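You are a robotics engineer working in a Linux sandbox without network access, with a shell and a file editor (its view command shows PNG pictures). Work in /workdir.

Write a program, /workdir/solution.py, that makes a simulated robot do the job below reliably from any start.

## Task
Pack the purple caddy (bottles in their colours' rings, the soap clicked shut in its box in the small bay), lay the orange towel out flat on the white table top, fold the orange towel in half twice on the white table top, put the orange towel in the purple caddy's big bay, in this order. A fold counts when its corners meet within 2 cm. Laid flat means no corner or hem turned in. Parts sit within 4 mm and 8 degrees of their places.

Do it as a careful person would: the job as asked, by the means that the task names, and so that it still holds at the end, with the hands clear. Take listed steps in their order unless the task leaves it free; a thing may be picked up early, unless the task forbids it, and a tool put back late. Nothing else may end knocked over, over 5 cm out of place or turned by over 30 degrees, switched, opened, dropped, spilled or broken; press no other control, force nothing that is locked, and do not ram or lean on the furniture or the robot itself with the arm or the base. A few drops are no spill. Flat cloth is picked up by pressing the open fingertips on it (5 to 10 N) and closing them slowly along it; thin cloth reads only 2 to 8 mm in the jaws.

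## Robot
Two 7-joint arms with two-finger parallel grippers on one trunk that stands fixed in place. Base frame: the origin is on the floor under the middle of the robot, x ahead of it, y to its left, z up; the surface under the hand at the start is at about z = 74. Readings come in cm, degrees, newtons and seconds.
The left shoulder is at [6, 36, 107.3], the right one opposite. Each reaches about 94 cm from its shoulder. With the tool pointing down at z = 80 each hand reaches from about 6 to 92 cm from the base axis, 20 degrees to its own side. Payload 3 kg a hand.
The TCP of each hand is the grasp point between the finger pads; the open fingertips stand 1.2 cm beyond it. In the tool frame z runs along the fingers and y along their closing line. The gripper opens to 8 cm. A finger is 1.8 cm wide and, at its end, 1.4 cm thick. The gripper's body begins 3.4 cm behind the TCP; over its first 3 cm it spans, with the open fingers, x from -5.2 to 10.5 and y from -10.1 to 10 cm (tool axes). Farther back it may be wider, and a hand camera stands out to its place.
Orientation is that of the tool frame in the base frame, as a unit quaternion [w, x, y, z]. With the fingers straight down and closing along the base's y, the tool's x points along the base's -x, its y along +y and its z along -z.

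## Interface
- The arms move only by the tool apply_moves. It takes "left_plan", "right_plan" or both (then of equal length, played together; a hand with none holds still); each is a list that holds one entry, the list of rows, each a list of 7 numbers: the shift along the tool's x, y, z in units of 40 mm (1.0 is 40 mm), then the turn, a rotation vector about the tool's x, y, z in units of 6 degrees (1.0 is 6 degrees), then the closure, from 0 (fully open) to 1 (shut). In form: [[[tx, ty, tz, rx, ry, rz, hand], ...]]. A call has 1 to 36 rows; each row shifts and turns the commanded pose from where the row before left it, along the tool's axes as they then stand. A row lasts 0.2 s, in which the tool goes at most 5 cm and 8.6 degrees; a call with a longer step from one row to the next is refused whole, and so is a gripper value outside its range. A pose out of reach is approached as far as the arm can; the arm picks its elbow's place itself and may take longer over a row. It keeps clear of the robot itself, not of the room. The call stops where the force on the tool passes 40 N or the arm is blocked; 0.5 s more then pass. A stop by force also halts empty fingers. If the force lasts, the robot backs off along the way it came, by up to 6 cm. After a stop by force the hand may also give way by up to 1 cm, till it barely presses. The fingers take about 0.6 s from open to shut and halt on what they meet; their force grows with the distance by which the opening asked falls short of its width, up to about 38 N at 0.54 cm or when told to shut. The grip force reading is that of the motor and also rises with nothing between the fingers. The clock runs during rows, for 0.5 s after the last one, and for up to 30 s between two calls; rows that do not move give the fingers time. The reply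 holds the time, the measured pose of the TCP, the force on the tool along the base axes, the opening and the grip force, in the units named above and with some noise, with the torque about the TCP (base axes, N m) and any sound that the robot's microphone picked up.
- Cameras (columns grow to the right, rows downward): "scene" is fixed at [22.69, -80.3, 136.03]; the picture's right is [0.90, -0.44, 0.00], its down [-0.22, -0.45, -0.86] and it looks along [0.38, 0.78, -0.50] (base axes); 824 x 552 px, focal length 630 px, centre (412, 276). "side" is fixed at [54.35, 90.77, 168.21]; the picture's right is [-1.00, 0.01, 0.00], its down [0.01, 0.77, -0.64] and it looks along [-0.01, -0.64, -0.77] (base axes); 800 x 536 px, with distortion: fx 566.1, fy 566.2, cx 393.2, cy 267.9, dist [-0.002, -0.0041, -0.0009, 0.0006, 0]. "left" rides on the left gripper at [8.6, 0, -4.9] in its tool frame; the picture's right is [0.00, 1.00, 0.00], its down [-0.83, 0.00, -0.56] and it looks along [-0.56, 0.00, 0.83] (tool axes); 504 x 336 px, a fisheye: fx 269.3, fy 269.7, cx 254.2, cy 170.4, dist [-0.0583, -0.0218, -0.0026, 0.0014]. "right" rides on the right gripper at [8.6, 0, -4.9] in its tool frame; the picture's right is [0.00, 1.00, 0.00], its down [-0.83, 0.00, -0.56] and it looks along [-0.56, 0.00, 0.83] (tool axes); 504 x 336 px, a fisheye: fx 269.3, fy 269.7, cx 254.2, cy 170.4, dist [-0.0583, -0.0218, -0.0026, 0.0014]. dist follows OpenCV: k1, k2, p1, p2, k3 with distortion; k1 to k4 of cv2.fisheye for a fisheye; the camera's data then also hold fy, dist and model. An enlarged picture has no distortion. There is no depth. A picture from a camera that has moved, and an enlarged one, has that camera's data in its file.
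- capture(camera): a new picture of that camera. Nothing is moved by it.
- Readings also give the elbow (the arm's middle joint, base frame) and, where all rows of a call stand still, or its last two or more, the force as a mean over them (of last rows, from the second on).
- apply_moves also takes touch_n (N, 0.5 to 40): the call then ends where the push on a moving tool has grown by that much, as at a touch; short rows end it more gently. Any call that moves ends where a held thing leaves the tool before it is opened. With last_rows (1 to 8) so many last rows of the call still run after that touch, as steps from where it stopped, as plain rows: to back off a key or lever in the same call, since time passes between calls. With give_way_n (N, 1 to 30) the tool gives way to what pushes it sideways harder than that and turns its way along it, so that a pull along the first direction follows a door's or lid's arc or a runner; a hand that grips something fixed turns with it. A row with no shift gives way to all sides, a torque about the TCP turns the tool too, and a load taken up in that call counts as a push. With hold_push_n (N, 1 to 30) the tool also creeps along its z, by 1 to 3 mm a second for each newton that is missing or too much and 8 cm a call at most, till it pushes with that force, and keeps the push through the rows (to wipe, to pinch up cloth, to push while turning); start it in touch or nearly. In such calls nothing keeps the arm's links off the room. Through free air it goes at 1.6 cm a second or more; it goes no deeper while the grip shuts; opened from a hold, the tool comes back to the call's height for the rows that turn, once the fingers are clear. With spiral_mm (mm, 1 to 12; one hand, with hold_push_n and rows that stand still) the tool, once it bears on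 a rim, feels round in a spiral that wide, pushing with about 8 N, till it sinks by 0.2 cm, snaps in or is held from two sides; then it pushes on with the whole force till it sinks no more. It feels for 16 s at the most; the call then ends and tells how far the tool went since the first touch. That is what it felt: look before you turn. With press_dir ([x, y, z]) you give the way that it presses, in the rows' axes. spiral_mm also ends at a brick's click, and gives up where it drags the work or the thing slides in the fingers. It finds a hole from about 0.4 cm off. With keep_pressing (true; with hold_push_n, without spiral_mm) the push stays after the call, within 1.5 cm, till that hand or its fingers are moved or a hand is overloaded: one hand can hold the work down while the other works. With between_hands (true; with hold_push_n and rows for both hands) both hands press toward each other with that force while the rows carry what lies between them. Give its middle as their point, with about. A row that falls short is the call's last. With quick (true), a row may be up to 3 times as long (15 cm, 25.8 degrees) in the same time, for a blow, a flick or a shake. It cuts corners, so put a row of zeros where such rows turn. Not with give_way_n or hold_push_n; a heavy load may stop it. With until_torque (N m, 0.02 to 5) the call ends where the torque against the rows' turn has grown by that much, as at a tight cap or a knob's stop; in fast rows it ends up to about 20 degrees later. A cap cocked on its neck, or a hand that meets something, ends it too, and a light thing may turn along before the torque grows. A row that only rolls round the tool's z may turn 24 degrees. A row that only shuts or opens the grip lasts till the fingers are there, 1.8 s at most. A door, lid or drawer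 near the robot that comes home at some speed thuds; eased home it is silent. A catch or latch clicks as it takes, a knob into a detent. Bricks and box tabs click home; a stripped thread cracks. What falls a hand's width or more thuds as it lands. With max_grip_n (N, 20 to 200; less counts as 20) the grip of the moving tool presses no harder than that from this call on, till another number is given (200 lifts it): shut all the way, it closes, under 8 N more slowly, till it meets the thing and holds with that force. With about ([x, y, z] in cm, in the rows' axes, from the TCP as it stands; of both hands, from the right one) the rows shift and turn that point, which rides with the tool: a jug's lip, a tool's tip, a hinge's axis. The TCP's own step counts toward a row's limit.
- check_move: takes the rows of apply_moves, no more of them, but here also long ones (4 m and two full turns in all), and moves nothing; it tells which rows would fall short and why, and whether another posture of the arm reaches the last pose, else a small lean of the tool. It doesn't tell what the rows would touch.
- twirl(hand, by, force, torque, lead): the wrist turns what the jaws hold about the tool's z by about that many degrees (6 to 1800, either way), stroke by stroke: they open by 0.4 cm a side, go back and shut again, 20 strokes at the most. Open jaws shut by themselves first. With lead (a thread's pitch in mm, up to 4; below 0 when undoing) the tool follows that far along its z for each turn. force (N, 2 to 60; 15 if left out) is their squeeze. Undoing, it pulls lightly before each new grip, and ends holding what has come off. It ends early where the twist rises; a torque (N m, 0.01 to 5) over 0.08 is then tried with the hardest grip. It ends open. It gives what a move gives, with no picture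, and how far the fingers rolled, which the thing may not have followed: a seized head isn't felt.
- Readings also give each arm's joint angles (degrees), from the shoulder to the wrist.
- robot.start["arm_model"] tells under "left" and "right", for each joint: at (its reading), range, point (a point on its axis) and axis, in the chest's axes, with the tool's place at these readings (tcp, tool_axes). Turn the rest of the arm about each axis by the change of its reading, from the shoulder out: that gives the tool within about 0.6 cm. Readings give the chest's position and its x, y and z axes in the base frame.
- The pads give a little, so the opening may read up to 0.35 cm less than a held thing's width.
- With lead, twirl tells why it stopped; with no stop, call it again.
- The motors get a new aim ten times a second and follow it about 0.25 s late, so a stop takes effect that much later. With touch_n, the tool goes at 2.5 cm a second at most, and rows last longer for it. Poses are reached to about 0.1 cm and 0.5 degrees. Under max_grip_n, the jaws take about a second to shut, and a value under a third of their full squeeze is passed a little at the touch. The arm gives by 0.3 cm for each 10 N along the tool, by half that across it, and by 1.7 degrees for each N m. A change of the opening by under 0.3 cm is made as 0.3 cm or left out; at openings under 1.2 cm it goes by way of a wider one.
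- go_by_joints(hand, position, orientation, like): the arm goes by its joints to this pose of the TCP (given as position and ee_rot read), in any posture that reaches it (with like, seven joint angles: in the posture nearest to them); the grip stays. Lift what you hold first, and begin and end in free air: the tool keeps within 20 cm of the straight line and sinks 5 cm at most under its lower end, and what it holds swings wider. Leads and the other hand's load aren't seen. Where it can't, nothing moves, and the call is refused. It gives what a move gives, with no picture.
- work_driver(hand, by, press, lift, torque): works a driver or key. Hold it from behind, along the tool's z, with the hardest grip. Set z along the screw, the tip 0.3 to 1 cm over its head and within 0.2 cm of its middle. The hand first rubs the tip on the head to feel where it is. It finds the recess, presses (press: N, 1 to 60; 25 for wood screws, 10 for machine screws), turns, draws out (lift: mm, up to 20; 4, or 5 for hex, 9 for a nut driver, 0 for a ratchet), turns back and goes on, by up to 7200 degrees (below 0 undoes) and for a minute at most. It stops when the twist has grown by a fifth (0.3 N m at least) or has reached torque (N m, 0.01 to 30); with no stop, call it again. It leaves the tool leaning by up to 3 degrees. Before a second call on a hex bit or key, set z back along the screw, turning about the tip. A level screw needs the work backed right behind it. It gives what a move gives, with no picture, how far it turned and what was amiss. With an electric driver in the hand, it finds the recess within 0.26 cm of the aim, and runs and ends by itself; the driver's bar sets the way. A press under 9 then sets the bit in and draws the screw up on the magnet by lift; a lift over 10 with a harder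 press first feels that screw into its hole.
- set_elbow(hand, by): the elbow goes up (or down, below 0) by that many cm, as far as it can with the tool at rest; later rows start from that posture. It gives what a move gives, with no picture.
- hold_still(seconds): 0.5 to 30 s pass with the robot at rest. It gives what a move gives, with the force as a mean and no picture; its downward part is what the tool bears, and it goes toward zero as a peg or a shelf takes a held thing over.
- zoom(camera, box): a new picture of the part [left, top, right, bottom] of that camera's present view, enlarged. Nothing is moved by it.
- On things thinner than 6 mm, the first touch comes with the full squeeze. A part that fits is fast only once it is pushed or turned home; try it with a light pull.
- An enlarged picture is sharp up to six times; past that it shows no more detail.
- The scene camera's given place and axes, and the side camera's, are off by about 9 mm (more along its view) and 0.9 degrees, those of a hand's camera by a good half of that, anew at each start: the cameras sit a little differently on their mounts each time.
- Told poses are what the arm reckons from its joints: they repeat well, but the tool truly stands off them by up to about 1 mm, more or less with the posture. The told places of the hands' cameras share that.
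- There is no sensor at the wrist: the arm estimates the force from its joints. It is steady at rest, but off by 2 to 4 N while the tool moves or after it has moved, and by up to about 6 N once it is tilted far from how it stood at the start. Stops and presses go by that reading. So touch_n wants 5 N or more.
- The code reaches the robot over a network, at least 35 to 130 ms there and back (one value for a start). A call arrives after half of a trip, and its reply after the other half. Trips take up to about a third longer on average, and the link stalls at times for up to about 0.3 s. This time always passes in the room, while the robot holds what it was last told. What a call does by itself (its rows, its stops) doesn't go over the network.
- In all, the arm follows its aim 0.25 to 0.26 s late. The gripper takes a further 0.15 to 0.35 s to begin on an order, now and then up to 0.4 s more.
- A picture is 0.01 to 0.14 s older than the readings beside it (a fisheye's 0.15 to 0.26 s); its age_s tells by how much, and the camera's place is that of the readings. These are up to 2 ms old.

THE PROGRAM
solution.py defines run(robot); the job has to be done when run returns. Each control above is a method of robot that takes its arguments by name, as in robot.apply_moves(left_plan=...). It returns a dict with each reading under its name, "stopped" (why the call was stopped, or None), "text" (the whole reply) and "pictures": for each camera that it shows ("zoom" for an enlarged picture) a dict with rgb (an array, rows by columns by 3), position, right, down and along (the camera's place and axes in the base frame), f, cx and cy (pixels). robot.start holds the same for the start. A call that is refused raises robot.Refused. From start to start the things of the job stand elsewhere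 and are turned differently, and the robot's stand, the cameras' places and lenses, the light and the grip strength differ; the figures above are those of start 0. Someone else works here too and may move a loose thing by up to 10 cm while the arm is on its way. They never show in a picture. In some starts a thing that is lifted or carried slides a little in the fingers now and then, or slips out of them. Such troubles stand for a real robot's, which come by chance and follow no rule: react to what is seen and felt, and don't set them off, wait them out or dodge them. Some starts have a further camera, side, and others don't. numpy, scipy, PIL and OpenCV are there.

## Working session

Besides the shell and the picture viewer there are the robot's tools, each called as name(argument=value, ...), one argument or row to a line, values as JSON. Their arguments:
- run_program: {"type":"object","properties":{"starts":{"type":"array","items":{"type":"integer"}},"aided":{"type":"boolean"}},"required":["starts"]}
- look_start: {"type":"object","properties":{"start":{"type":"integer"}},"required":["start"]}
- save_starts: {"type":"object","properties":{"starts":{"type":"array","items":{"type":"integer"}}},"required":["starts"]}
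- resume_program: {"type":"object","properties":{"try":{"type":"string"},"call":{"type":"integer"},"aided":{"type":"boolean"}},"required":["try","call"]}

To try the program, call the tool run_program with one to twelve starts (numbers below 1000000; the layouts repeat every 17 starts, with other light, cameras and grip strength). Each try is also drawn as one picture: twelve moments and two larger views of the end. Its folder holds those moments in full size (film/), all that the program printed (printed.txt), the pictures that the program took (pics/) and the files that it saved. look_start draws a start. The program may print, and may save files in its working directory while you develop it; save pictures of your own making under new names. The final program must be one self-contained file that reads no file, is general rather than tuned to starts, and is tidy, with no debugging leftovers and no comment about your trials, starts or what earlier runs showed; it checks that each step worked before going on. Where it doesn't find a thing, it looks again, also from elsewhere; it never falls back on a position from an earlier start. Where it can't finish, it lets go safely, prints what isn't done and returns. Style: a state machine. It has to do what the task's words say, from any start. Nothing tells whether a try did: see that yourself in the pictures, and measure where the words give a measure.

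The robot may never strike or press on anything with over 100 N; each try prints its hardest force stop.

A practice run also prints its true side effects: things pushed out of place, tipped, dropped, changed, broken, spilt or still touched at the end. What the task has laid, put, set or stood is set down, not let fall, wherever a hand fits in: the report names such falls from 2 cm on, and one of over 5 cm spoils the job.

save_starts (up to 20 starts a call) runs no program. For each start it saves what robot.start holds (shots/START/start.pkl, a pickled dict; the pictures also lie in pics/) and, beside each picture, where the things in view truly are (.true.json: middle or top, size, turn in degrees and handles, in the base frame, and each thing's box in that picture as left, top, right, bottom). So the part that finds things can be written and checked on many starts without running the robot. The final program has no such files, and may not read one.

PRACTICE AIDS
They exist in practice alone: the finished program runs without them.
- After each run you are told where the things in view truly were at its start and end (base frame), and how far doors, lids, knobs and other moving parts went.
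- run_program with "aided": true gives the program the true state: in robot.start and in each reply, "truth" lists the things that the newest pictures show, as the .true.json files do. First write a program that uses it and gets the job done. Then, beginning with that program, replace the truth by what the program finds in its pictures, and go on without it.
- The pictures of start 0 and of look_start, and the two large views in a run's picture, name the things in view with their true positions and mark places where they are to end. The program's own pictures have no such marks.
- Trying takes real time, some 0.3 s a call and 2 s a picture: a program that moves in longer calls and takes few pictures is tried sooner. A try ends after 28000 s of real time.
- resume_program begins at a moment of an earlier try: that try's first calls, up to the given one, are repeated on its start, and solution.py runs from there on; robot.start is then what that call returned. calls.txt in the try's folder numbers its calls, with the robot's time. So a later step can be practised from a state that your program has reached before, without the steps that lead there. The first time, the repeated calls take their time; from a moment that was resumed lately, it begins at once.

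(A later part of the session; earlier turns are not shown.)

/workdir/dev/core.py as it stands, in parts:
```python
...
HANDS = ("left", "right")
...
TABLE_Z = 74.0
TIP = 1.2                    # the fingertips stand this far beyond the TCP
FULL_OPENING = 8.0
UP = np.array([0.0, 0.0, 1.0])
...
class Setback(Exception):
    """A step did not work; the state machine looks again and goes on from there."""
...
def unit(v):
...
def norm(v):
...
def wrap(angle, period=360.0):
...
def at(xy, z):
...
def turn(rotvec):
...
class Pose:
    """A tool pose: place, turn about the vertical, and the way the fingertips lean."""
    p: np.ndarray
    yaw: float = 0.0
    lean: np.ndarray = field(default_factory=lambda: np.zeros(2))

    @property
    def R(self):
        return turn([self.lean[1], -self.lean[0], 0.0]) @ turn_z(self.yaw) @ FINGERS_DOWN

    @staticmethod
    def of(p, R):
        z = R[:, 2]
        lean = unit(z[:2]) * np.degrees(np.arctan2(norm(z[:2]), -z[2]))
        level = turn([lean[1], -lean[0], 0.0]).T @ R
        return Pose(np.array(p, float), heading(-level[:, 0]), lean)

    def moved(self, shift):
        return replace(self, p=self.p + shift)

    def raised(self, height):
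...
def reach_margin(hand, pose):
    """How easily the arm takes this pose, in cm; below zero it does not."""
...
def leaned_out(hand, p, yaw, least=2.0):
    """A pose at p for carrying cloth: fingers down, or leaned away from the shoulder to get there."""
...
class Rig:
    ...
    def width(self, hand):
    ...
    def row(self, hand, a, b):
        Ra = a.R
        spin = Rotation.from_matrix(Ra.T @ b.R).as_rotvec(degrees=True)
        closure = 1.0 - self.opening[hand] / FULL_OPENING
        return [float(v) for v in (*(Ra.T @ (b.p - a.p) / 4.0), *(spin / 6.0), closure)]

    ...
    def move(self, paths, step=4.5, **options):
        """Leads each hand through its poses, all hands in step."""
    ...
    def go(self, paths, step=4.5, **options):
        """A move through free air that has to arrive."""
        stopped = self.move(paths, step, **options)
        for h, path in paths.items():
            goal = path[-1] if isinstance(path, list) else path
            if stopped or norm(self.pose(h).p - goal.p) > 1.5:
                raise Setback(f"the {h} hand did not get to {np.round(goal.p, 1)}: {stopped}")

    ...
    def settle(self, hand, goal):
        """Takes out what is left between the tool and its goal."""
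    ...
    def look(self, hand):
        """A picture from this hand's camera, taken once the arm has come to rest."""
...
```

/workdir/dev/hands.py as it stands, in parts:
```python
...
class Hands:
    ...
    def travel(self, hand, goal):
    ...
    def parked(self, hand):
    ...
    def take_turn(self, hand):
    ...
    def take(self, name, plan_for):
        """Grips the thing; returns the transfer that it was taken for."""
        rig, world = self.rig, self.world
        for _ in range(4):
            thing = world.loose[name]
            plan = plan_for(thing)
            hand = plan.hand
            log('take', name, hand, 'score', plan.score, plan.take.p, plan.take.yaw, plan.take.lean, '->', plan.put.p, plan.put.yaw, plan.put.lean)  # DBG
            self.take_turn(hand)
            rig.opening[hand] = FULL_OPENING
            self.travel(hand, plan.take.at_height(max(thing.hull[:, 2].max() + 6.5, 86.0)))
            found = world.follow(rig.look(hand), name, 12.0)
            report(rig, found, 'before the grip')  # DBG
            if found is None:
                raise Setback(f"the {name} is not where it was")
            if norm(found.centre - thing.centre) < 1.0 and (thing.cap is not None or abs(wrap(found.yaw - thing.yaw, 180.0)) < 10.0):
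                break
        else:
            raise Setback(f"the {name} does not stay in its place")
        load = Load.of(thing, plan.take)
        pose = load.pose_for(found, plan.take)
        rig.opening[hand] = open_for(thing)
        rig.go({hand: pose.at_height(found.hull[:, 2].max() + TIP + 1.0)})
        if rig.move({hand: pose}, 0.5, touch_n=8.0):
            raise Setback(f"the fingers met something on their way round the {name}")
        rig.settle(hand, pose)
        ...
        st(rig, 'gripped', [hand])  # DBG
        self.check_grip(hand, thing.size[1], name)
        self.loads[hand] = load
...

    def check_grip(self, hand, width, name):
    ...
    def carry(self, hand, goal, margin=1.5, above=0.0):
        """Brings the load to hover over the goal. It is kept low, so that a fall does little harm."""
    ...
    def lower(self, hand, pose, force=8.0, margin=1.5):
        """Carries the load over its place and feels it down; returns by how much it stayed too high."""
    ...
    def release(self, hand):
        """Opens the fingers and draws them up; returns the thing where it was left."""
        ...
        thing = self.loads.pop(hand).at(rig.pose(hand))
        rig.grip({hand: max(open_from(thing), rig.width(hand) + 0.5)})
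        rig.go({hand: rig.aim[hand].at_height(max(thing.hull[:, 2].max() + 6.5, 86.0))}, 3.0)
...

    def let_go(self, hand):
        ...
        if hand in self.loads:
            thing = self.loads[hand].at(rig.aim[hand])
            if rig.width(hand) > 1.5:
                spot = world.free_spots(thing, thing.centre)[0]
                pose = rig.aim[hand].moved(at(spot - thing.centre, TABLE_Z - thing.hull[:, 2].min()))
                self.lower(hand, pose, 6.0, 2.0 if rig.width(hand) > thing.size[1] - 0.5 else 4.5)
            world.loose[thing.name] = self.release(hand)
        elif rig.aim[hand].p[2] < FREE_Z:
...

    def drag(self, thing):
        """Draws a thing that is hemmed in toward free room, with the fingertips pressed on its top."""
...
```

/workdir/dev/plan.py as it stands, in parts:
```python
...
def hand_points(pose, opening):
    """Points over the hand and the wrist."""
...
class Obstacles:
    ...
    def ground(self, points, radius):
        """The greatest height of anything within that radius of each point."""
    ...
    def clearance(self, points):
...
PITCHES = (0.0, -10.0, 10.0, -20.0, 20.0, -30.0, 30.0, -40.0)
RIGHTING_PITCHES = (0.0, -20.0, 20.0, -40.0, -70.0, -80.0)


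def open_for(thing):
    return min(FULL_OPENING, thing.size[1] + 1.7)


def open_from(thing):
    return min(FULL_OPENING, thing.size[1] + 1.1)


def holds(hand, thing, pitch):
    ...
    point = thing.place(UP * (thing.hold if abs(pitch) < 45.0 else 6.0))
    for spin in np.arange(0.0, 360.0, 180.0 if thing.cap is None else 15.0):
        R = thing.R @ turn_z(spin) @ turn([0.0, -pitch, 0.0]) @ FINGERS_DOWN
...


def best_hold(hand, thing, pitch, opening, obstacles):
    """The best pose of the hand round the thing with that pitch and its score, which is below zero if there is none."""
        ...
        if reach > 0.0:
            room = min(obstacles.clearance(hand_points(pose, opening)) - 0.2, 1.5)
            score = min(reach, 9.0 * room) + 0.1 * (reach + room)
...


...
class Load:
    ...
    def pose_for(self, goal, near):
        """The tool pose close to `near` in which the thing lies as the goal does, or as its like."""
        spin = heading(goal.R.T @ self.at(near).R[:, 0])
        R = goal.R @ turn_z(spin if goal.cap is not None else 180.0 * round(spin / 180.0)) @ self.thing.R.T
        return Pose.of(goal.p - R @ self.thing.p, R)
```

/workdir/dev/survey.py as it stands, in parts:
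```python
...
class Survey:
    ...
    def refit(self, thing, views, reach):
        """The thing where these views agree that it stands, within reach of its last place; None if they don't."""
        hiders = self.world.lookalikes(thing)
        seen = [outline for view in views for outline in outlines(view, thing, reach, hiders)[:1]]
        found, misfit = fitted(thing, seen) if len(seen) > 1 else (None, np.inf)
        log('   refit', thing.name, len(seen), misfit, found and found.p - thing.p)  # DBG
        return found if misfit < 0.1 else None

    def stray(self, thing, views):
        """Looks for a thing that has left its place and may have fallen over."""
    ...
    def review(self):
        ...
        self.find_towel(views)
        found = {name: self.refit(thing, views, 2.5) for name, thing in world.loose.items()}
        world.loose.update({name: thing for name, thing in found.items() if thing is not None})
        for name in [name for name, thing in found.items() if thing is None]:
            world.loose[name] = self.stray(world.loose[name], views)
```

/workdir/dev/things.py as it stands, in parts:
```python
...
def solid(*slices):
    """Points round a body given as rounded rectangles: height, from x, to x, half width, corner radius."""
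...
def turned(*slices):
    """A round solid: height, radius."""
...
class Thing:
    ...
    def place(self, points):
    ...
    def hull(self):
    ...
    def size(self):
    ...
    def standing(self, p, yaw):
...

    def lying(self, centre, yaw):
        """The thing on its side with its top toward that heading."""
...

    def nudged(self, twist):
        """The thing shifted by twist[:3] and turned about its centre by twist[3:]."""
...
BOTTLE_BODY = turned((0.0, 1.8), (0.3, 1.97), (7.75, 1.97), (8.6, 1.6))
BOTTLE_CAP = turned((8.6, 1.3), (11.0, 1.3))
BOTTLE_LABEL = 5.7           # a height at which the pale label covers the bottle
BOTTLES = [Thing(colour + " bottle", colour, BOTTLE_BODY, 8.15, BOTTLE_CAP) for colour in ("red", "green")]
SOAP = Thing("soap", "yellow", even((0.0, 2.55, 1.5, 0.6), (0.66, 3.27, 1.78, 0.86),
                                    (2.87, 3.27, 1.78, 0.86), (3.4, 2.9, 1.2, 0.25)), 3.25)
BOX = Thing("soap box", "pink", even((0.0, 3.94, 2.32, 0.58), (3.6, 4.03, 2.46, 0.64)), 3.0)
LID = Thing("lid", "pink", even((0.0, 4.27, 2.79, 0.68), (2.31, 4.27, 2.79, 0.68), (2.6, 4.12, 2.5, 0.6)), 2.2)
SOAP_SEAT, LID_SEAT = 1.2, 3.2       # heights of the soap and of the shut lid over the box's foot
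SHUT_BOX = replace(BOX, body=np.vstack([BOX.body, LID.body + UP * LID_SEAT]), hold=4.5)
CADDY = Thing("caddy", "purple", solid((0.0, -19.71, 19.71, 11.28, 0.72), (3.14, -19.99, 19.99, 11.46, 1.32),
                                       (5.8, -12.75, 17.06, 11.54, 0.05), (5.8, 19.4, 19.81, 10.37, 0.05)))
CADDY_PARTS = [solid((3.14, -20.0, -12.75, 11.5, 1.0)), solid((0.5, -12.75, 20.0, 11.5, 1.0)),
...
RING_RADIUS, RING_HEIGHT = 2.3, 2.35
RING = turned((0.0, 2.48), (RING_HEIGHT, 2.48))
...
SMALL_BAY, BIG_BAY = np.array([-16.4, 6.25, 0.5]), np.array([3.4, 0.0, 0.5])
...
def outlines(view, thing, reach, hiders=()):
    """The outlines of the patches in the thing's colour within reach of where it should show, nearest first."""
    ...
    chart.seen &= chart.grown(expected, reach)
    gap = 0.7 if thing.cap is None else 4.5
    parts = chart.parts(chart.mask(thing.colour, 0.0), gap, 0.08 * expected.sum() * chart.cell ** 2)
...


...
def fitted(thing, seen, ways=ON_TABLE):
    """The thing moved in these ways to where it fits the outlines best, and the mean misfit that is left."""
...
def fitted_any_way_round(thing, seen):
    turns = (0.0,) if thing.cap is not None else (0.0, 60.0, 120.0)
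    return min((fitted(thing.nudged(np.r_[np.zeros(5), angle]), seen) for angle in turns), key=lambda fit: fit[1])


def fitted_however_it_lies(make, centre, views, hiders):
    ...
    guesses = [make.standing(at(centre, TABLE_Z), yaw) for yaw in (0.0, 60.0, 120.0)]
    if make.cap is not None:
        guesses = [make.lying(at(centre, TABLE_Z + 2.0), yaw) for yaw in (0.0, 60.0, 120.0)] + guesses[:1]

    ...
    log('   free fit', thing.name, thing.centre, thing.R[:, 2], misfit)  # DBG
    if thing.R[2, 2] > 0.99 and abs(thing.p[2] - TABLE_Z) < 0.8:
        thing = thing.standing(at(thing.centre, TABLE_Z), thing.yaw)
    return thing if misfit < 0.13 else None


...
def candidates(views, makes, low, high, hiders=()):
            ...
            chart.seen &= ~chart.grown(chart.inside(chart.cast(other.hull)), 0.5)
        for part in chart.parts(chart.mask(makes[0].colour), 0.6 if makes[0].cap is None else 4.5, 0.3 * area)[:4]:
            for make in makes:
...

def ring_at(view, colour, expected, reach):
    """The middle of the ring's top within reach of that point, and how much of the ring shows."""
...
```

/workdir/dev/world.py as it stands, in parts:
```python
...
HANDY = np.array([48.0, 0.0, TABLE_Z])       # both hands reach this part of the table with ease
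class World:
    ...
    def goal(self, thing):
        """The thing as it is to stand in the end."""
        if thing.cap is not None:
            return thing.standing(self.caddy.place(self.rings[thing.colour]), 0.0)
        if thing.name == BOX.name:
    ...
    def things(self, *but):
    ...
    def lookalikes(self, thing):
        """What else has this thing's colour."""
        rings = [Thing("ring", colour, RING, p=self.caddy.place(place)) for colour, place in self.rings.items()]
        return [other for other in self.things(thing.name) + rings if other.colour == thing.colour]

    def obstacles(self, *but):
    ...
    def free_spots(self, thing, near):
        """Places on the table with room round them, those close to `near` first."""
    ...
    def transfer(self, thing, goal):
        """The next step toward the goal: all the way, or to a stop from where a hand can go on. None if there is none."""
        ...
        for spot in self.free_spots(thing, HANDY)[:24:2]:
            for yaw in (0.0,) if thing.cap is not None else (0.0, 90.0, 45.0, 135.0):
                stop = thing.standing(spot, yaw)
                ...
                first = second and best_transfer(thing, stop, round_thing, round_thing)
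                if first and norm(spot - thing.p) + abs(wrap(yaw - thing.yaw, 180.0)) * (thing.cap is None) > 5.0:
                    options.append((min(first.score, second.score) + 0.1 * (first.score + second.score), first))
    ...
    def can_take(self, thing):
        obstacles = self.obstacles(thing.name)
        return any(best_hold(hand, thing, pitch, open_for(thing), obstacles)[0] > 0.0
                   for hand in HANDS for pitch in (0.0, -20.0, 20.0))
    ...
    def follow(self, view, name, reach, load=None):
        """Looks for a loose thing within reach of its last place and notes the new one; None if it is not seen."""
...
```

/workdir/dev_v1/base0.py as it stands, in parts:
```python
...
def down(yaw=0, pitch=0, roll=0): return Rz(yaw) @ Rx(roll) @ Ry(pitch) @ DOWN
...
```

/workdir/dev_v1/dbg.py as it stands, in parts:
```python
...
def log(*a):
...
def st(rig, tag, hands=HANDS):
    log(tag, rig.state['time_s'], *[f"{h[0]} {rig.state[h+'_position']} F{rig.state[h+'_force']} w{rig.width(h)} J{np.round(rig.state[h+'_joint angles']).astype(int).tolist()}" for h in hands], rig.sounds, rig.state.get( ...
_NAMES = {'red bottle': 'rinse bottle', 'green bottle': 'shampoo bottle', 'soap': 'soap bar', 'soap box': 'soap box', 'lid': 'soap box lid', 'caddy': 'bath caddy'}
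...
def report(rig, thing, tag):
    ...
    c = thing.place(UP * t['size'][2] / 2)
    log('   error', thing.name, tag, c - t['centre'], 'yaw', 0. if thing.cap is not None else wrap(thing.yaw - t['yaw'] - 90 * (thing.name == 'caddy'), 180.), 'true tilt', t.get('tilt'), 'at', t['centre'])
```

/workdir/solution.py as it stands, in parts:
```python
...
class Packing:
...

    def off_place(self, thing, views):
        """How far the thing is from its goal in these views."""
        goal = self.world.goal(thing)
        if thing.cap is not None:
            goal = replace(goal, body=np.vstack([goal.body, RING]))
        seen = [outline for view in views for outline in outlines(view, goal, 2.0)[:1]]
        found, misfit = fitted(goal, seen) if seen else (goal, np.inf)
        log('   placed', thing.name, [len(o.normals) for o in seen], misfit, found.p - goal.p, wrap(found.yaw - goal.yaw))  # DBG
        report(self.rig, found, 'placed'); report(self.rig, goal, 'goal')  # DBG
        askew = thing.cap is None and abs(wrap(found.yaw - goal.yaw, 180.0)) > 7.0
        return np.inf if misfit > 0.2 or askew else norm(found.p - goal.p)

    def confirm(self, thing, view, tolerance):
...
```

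View /tmp/m.png

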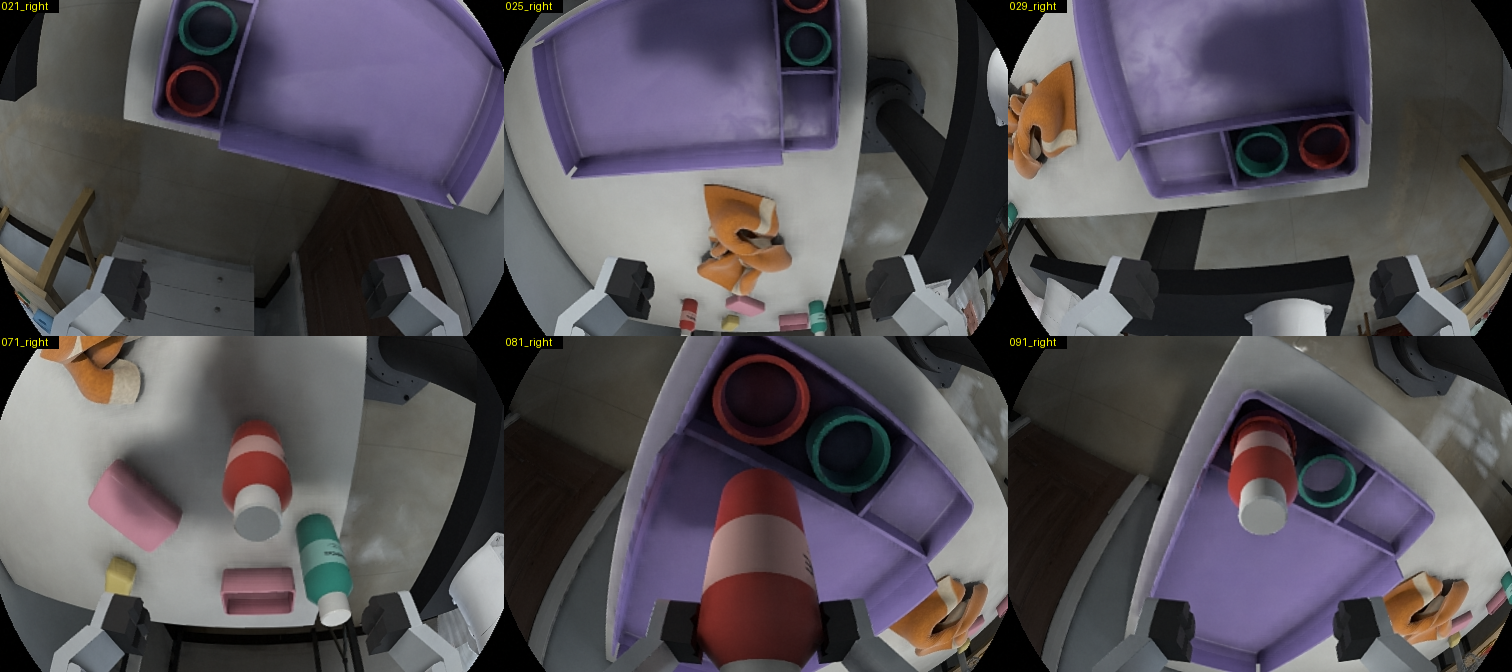

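```bash
cd /workdir; python3 - <<'E'
import re
def sub(f, a, b, n=1):
    s=open(f).read(); assert s.count(a)>=1, (f,a); open(f,'w').write(s.replace(a,b) if n==0 else s.replace(a,b,n))
T='dev/things.py'
sub(T,'''    @property
    def upright(self):''','''    @property
    def round(self):
        return abs(self.size[0] - self.size[1]) < 0.1

    @property
    def upright(self):''')
sub(T,'turned((8.6, 1.3), (11.0, 1.3))','turned((8.6, 1.28), (11.0, 1.28))')
sub(T,'BOTTLE_BODY, 8.15,','BOTTLE_BODY, 10.1,')
sub(T,'SHUT_BOX = ','FILLED_BOX = replace(BOX, cap=SOAP.body + UP * SOAP_SEAT)\nSHUT_BOX = ')
sub(T,'''solid((0.0, -19.71, 19.71, 11.28, 0.72), (3.14, -19.99, 19.99, 11.46, 1.32),
                                       (5.8, -12.75, 17.06, 11.54, 0.05), (5.8, 19.4, 19.81, 10.37, 0.05)))''','''solid((0.0, -19.6, 19.7, 11.14, 0.72), (3.04, -19.88, 19.99, 11.43, 1.2),
                                       (5.8, -12.42, 18.26, 11.49, 0.05), (5.8, 19.4, 19.93, 10.44, 0.05)))''')
sub(T,'gap = 0.7 if thing.cap is None else 4.5','gap = 4.5 if thing.round else 0.7')
sub(T,'turns = (0.0,) if thing.cap is not None else','turns = (0.0,) if thing.round else')
sub(T,'    if make.cap is not None:','    if make.round:',0)
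sub(T,'0.6 if makes[0].cap is None else 4.5','4.5 if makes[0].round else 0.6')
sub(T,'''    if thing.R[2, 2] > 0.99 and abs(thing.p[2] - TABLE_Z) < 0.8:
        thing = thing.standing(at(thing.centre, TABLE_Z), thing.yaw)''','''    if thing.R[2, 2] > 0.98 and abs(thing.p[2] - TABLE_Z) < 0.4:
        thing = thing.on_table()''')
sub(T,'''    def lying(self, centre, yaw):''','''    def on_table(self):
        return self.standing(at(self.centre, TABLE_Z), self.yaw)

    def lying(self, centre, yaw):''')
P='dev/plan.py'
sub(P,'''def open_for(thing):
    return min(FULL_OPENING, thing.size[1] + 1.7)


def open_from(thing):
    return min(FULL_OPENING, thing.size[1] + 1.1)
''','''PLAY_TO_TAKE, PLAY_TO_LEAVE = 1.7, 1.1       # how much wider than a thing the jaws are opened


def grip_width(thing, pose):
    """How wide the thing is between the fingers of a hand in this pose."""
    part = thing.cap if (pose.p - thing.p) @ thing.R[:, 2] > thing.size[2] else thing.body
    return np.ptp(part[:, 1])
''')
sub(P,'-70.0, -80.0)\n\n\nPLAY','-70.0, -80.0)\nPLAY')
sub(P,'180.0 if thing.cap is None else 15.0','15.0 if thing.round else 180.0')
sub(P,'def best_hold(hand, thing, pitch, opening, obstacles):','def best_hold(hand, thing, pitch, play, obstacles):')
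sub(P,'hand_points(pose, opening)) - 0.2','hand_points(pose, grip_width(thing, pose) + play)) - 0.2')
sub(P,'open_for(thing)','PLAY_TO_TAKE'); sub(P,'open_from(thing)','PLAY_TO_LEAVE')
sub(P,'spin if goal.cap is not None else','spin if goal.round else')
W='dev/world.py'
sub(W,'''        if thing.cap is not None:
            return thing.standing(self.caddy''','''        if thing.round:
            return thing.standing(self.caddy''')
sub(W,'''        return [other for other in self.things(thing.name) + rings if other.colour == thing.colour]''','''        return [other for other in self.things(thing.name) + rings
                if other.colour == thing.colour and norm((other.centre - thing.centre)[:2]) > 2.0]''')
sub(W,'"""What else has this thing\'s colour."""','"""What else has this thing\'s colour and is not right under or over it."""')
sub(W,'(0.0,) if thing.cap is not None else','(0.0,) if thing.round else')
sub(W,'* (thing.cap is None) > 5.0','* (not thing.round) > 5.0')
sub(W,'open_for(thing)','PLAY_TO_TAKE')
sub(W,'        if thing.cap is not None:\n            stops','        if thing.round:\n            stops')
H='dev/hands.py'
sub(H,'(thing.cap is not None or abs','(thing.round or abs')
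sub(H,'        rig.opening[hand] = open_for(thing)\n','        width = grip_width(found, pose)\n        rig.opening[hand] = width + PLAY_TO_TAKE\n')
sub(H,'self.check_grip(hand, thing.size[1], name)','self.check_grip(hand, width, name)')
sub(H,'max(open_from(thing), rig.width(hand) + 0.5)','max(grip_width(thing, rig.pose(hand)), rig.width(hand)) + PLAY_TO_LEAVE')
sub(H,'''            thing = self.loads[hand].at(rig.aim[hand])
            if rig.width(hand) > 1.5:
                spot = world.free_spots(thing, thing.centre)[0]
                pose = rig.aim[hand].moved(at(spot - thing.centre, TABLE_Z - thing.hull[:, 2].min()))
                self.lower(hand, pose, 6.0, 2.0 if rig.width(hand) > thing.size[1] - 0.5 else 4.5)
''','''            load = self.loads[hand]
            thing = load.at(rig.aim[hand])
            if rig.width(hand) > 1.5:
                spot = world.free_spots(thing, thing.centre)[0]
                pose = load.pose_for(thing.on_table(), rig.aim[hand]) if thing.R[2, 2] > 0.8 else rig.aim[hand]
                pose = pose.moved(at(spot - thing.centre, TABLE_Z - load.at(pose).hull[:, 2].min()))
                self.lower(hand, pose, 6.0, 3.0)
''')
S='dev/survey.py'
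sub(S,'''        hiders = self.world.lookalikes(thing)
        seen = [outline for view in views for outline in outlines(view, thing, reach, hiders)[:1]]
        found, misfit''','''        hiders = self.world.lookalikes(thing)
        seen = [outline for view in views for outline in outlines(view, thing, reach, hiders)[:1]]
        found, misfit''')
sub(S,'return found if misfit < 0.1 else None','return found if misfit < 0.1 + norm(thing.size) / 600.0 else None')
sub(S,'''        found = {name: self.refit(thing, views, 2.5) for name, thing in world.loose.items()}
''','''        found = {name: self.refit(thing.on_table(), views, 2.5) for name, thing in world.loose.items()}
''')
sub(S,'''            world.loose[name] = self.stray(world.loose[name], views)''','''            thing = world.loose[name]
            in_place = name != LID.name and world.off_place(thing, views) < 1.0
            world.loose[name] = world.goal(thing) if in_place else self.stray(thing, views)''')
C='dev/core.py'
sub(C,'''        stopped = self.move(paths, step, **options)
        for h, path in paths.items():
            goal = path[-1] if isinstance(path, list) else path
            if stopped or norm(self.pose(h).p - goal.p) > 1.5:
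                raise Setback(f"the {h} hand did not get to {np.round(goal.p, 1)}: {stopped}")''','''        goals = {h: path[-1] if isinstance(path, list) else path for h, path in paths.items()}
        for attempt in (paths, goals):
            stopped = self.move(attempt, step, **options)
            if stopped or all(norm(self.pose(h).p - goal.p) < 1.0 for h, goal in goals.items()):
                break
        for h, goal in goals.items():
            if stopped or norm(self.pose(h).p - goal.p) > 1.5:
                raise Setback(f"the {h} hand did not get to {np.round(goal.p, 1)}: {stopped}")''')
sub(C,'closure = 1.0 - self.opening[hand] / FULL_OPENING','closure = max(0.0, 1.0 - self.opening[hand] / FULL_OPENING)')
open(W,'a').write('''
    def off_place(self, thing, views):
        """How far the thing is from its goal in these views."""
        goal = self.goal(thing)
        if thing.round:
            goal = replace(goal, body=np.vstack([goal.body, RING]))
        seen = [outline for view in views for outline in outlines(view, goal, 2.0, self.lookalikes(goal))[:1]]
        found, misfit = fitted(goal, seen) if seen else (goal, np.inf)
        log('   placed', thing.name, [len(o.normals) for o in seen], misfit, found.p - goal.p, wrap(found.yaw - goal.yaw))  # DBG
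        askew = not thing.round and abs(wrap(found.yaw - goal.yaw, 180.0)) > 7.0
        return np.inf if misfit > 0.25 or askew else norm(found.p - goal.p)
''')
E
cat > dev/packing.py <<'E'


# ------------------------------------------------------------------ packing

# The lid fits too closely to be set straight down. It goes on corner first and draws the box into line as it levels.
# Each stage: where that corner is, along, across and above its seat, and how much higher the next corners are.
LID_CORNER = np.array([4.1, 2.5, 0.0])
LID_STAGES = ((0.3, 0.3, 1.3, 1.0), (0.3, 0.3, 0.0, 1.0), (0.3, 0.3, 0.0, 1.0), (0.05, 0.05, 0.0, 0.95), (0.0, 0.0, 0.05, 0.6),
              (-0.4, 0.0, 0.05, 0.55), (-0.4, -0.4, 0.05, 0.55), (-0.6, -0.4, 0.05, 0.45), (-0.6, -0.7, 0.05, 0.4),
              (-0.8, -0.7, 0.05, 0.3), (-0.8, -0.95, 0.05, 0.2), (-0.9, -1.05, 0.1, 0.0))


class Packing:
    """The steps that fill the caddy."""

    def __init__(self, rig, world, hands):
        self.rig, self.world, self.hands = rig, world, hands
        self.lid_turn = 0.0           # which corner of the lid goes first

    def plan_for(self, thing):
        world = self.world
        plan = world.transfer(thing, world.goal(thing))
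        if plan is None:
            box_blocked = thing.name in (SOAP.name, LID.name) and world.can_take(thing)
            self.hands.drag(world.loose[BOX.name] if box_blocked else thing)
            raise Setback(f"there was no room to move the {thing.name}")
        return plan

    def fetch(self, name):
        """Gets a loose thing into a hand that can put it in its place, by way of stops on the table where needed.
        Returns that hand and its pose at the place."""
        world, hands = self.world, self.hands
        for _ in range(5):
            plan = hands.take(name, self.plan_for)
            if norm(plan.goal.p - world.goal(plan.goal).p) < 0.1:
                return plan.hand, plan.put
            hands.lower(plan.hand, plan.put, 6.0)
            world.loose[name] = hands.release(plan.hand)
        raise Setback(f"the {name} does not get nearer to its place")

    def lookouts(self, load, pose, lead):
        """Poses beside this one from which the load's place shows, those over low ground first."""
        ahead, aside = (at(unit(pose.R[:2, k]), 0.0) for k in (0, 1))
        shifts = [-lead * ahead] + [side * (load.thing.size[1] + 2.0) * aside - 0.5 * lead * ahead for side in (-1, 1)]
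        obstacles = self.world.obstacles()
        return sorted((pose.moved(shift) for shift in shifts),
                      key=lambda hover: max(obstacles.ground(load.at(hover).hull, 1.5).max(), TABLE_Z + 6.0))

    def sight_place(self, hand, pose, lead, find):
        """Hovers beside the load's place and has `find` note where that is now; returns the pose there."""
        hands, load = self.hands, self.hands.loads[hand]
        for attempt, above in enumerate((0.0, 0.0, 5.0)):
            hands.carry(hand, self.lookouts(load, pose, lead)[attempt % 2], above=above)
            before = self.world.goal(load.thing)
            if find(self.rig.look(hand), load.at(self.rig.pose(hand))):
                goal = self.world.goal(load.thing)
                pose = load.pose_for(goal, pose)
                if norm(goal.p - before.p) < 1.0:
                    return pose
        raise Setback(f"the place for the {load.thing.name} is not where it was")

    def find_ring(self, view, bottle):
        world = self.world
        top = world.goal(bottle).p + UP * RING_HEIGHT
        found, shown = ring_at(view, bottle.colour, top, 1.0)
        log('   ring', found - top, shown)  # DBG
        if shown > 0.4:
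            world.caddy = world.caddy.nudged(np.r_[found - top, np.zeros(3)])
            report(self.rig, world.caddy, 'by ring')  # DBG
        return shown > 0.4

    def find_box(self, view, load=None):
        found = self.world.follow(view, BOX.name, 12.0, load)
        report(self.rig, found, 'as target')  # DBG
        return found is not None

    def find_bay(self, view, load=None):
        world = self.world
        seen = outlines(view, world.caddy, 2.0, world.things() + ([load] if load else []))[:1]
        found, misfit = fitted(world.caddy, seen) if seen else (world.caddy, np.inf)
        shift = found.place(SMALL_BAY) - world.caddy.place(SMALL_BAY)
        log('   bay', [len(o.normals) for o in seen], misfit, shift, found.yaw - world.caddy.yaw)  # DBG
        if misfit > 0.15 or norm(shift) > 1.0:
            return False
        world.caddy = world.caddy.nudged(np.r_[shift * (0.5 if norm(shift) < 0.4 else 1.0), np.zeros(3)])
        report(self.rig, world.caddy, 'by bay')  # DBG
        return True

    def insert(self, hand, pose, lift=0.0):
        """Lowers the load into its place and lets go of it there."""
        name = self.hands.loads[hand].thing.name
        high = self.hands.lower(hand, pose)
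        log('   stays high by', high)  # DBG
        if high > 1.4:
            raise Setback(f"the {name} does not go into its place")
        self.rig.go({hand: self.rig.aim[hand].raised(lift)})
        self.world.loose[name] = self.hands.release(hand)

    def confirm(self, thing, view, tolerance):
        if self.world.off_place(thing, [view]) > tolerance:
            raise Setback(f"the {thing.name} is not in its place")

    def arrived(self, name):
        thing = self.world.loose[name]
        return thing.R[2, 2] > 0.99 and norm(thing.p - self.world.goal(thing).p) < 0.7

    def bottle(self, bottle):
        world = self.world
        if not self.arrived(bottle.name):
            hand, pose = self.fetch(bottle.name)
            self.insert(hand, self.sight_place(hand, pose, 4.8, self.find_ring))
            self.confirm(bottle, self.rig.look(hand), 1.3)
        del world.loose[bottle.name]
        world.packed[bottle.name] = bottle

    def soap(self):
        world = self.world
        if not self.arrived(SOAP.name):
            hand, pose = self.fetch(SOAP.name)
            self.insert(hand, self.sight_place(hand, pose, 3.0, self.find_box), 0.15)
            view = self.rig.look(hand)
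            self.find_box(view)
            self.confirm(SOAP, view, 0.8)
        del world.loose[SOAP.name]
        world.loose[BOX.name] = replace(world.loose[BOX.name], cap=FILLED_BOX.cap)

    def lid(self):
        rig, world, hands = self.rig, self.world, self.hands
        hand, pose = self.fetch(LID.name)
        pose = self.sight_place(hand, pose, 3.0, self.find_box)
        hands.carry(hand, pose)
        self.lid_turn += 180.0
        seat, load = world.goal(LID).nudged(np.r_[np.zeros(5), self.lid_turn]), hands.loads[hand]
        path = []
        for *shift, rise in LID_STAGES:
            R = seat.R @ turn(np.degrees([-rise / 2 / LID_CORNER[1], rise / 2 / LID_CORNER[0], 0.0]))
            path.append(load.pose_for(replace(seat, p=seat.place(LID_CORNER + shift) - R @ LID_CORNER, R=R), pose))
        rig.go({hand: path[0]})
        rig.settle(hand, path[0])
        rig.sounds = ""
        stopped = rig.move({hand: path[1:]}, 0.17, touch_n=16.0) or not rig.move({hand: rig.aim[hand].raised(-0.9)}, 0.2, touch_n=6.0)
        high = rig.pose(hand).p[2] - pose.p[2]
        st(rig, f'hooked, high {high:.2f}', [hand])  # DBG
        hands.check_grip(hand, LID.size[1], LID.name)
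        if stopped or abs(high) > 0.22:
            raise Setback("the lid does not go down on the box")
        lid = hands.release(hand)
        world.loose[BOX.name] = SHUT_BOX.standing(at(lid.p, TABLE_Z), lid.yaw)

    def click(self):
        """Presses on the lid till it is heard to snap."""
        rig, world, hands = self.rig, self.world, self.hands
        for force in (26.0, 35.0):
            box = world.loose[BOX.name]
            hand, top = hands.poke(box)
            if world.follow(rig.look(hand), BOX.name, 12.0) is None or norm(world.loose[BOX.name].p - box.p) > 1.0:
                raise Setback("the soap box is not where it was")
            rig.opening[hand] = 1.0
            rig.go({hand: [top.raised(4.0), top.raised(1.2)]}, 2.0)
            rig.move({hand: top.raised(-1.9)}, 0.2, touch_n=force)
            st(rig, 'pressed', [hand])  # DBG
            rig.go({hand: top.raised(6.0)})
            rig.opening[hand] = FULL_OPENING
            if "snap" in rig.sounds or "click" in rig.sounds:
                return
        raise Setback("the lid was not heard to click")

    def box(self):
        world = self.world
        for _ in range(3):
            hand, pose = self.fetch(BOX.name)
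            self.insert(hand, self.sight_place(hand, pose, 3.0, self.find_bay))
            view = self.rig.look(hand)
            if self.find_bay(view) and world.off_place(SHUT_BOX, [view]) < 0.3:
                del world.loose[BOX.name]
                world.packed[BOX.name] = SHUT_BOX
                return
        raise Setback("the soap box does not sit in the middle of its bay")
E
python3 - <<'E'
def sub(f, a, b, n=1):
    s=open(f).read(); assert s.count(a)>=1, (f,a); open(f,'w').write(s.replace(a,b) if n==0 else s.replace(a,b,n))
H='/workdir/dev/hands.py'
s=open(H).read()
s=s[:s.index('    def drag(self, thing):')]+'''    def poke(self, thing):
        """Brings a hand over the thing; returns it and its pose with the fingertips on the thing's top."""
        obstacles, top = self.world.obstacles(thing.name), at(thing.centre, thing.hull[:, 2].max() + TIP)

        def ease(option):
            hand, pose = option
            room = min(reach_margin(hand, pose.raised(6.0)), obstacles.clearance(hand_points(pose, 1.0)), 1.5)
            return room - 0.5 * self.parked(hand) - 0.001 * abs(wrap(pose.yaw - self.rig.aim[hand].yaw))
        hand, pose = max(((hand, leaned_out(hand, top, thing.yaw + spin)) for hand in HANDS
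                          for spin in np.arange(0.0, 360.0, 45.0)), key=lambda option: ease(option) - 0.1 * norm(option[1].lean))
        self.take_turn(hand)
        if norm(self.rig.aim[hand].p - pose.p) > 8.0 or abs(wrap(pose.yaw - self.rig.aim[hand].yaw)) > 10.0:
            self.travel(hand, pose.raised(6.0))
        return hand, pose

    def drag(self, thing):
        """Draws a thing that is hemmed in toward free room, with the fingertips pressed on its top."""
        rig = self.rig
        pull = 5.0 * unit(at(self.world.free_spots(thing, (thing.centre + HANDY) / 2)[0] - thing.centre, 0.0))
        hand, pose = self.poke(thing)
        rig.opening[hand] = 1.0
        rig.go({hand: [pose.raised(5.0), pose.raised(2.0)]}, 1.0)
        if rig.move({hand: pose.raised(-2.0)}, 0.3, touch_n=6.0):
            rig.move({hand: [rig.aim[hand].raised(-0.1), rig.aim[hand].moved(pull - 0.1 * UP)]}, 0.4, touch_n=15.0)
'''
open(H,'w').write(s)
sub('/workdir/dev/dbg.py',"; rig.sounds = ''","")
sub('/workdir/dev/dbg.py',"0. if thing.cap is not None else","0. if thing.round else")
E
grep -n "cap is" dev/{things,plan,world,hands,survey,packing}.py; python3 /tmp/t4.py;  ./build.sh core view things plan world hands survey packing dbg x_run
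```

```text
dev/things.py:43:        return self.points if self.cap is None else self.place(np.vstack([self.body, self.cap]))
dev/things.py:121:    found = [Outline(chart, part, None if thing.cap is None else thing.place(thing.cap)) for part in parts]
dev/world.py:41:            clouds += [thing.points] if thing.cap is None else [thing.points, thing.place(thing.cap)]
0  rede: l0(4.9)  gree: l0(5.2)  soap: l0(5.3)  lidd: l0(5.3)  soax: l0(5.3)  t0.5
1  rede: r10(4.5)  gree: r0(5.4)  soap: l0(5.3)  lidd: l0(5.3)  soax: l9(3.4)  t0.5
2  rede: r20(2.8)  gree: r9(4.5)  soap: l0(5.3)  lidd: l0(5.3)  soax: l10(2.6)  t0.5
3  rede: r0(5.4)  gree: r19(4.2)  soap: l0(5.4)  lidd: l40(-0.8)[58.  2.] l0(5.4)  soax: l0(5.4)[58.  2.] r0(5.1)  t1.9
4  rede: r0(5.5)  gree: r0(5.2)  soap: l0(5.3)  lidd: l0(5.3)  soax: l10(3.4)  t0.6
5  rede: r9(4.4)  gree: r0(5.4)  soap: l0(5.4)  lidd: l0(5.3)  soax: l9(3.4)  t0.6
6  rede: l29(3.4)[80. -4.] r19(4.2)  gree: l19(3.9)  soap: l10(4.8)  lidd: l0(5.3)  soax: l0(5.0)  t1.4
7  rede: l20(4.2)  gree: l0(5.4)  soap: l0(5.4)  lidd: l0(5.3)  soax: l0(5.3)  t0.4
8  rede: l0(5.4)[48. 18.] r0(5.4)  gree: r0(5.5)  soap: l0(5.3)  lidd: l0(5.3)  soax: l9(3.5)  t1.2
9  rede: l9(4.3)  gree: l0(5.2)  soap: l0(5.4)  lidd: l0(5.3)  soax: l0(5.3)  t0.4
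10  rede: r0(5.1)  gree: r19(3.0)  soap: r0(5.4)  lidd: l0(5.3)  soax: r0(2.2)  t0.5
11  rede: r10(4.8)  gree: r10(4.5)  soap: l0(4.9)  lidd: l0(4.9)  soax: r0(3.5)  t0.6
12  rede: r0(5.4)  gree: r19(4.2)  soap: l0(5.4)  lidd: l0(3.0)  soax: l10(3.5)  t0.5
13  rede: r0(5.5)  gree: r10(4.6)  soap: l0(5.3)  lidd: l0(5.3)  soax: l9(3.4)  t0.6
14  rede: r10(4.6)  gree: l19(3.9)  soap: l0(5.3)  lidd: l0(5.3)  soax: l0(3.6)  t0.5
15  rede: r20(4.0)  gree: r19(0.8)  soap: l0(5.4)  lidd: l0(5.4)  soax: r10(0.7)  t0.4
16  rede: l0(5.5)[68. -0.] r9(4.8)  gree: r19(2.9)  soap: l0(5.3)  lidd: l0(5.3)  soax: r0(3.9)  t1.1
1527 solution.py
```

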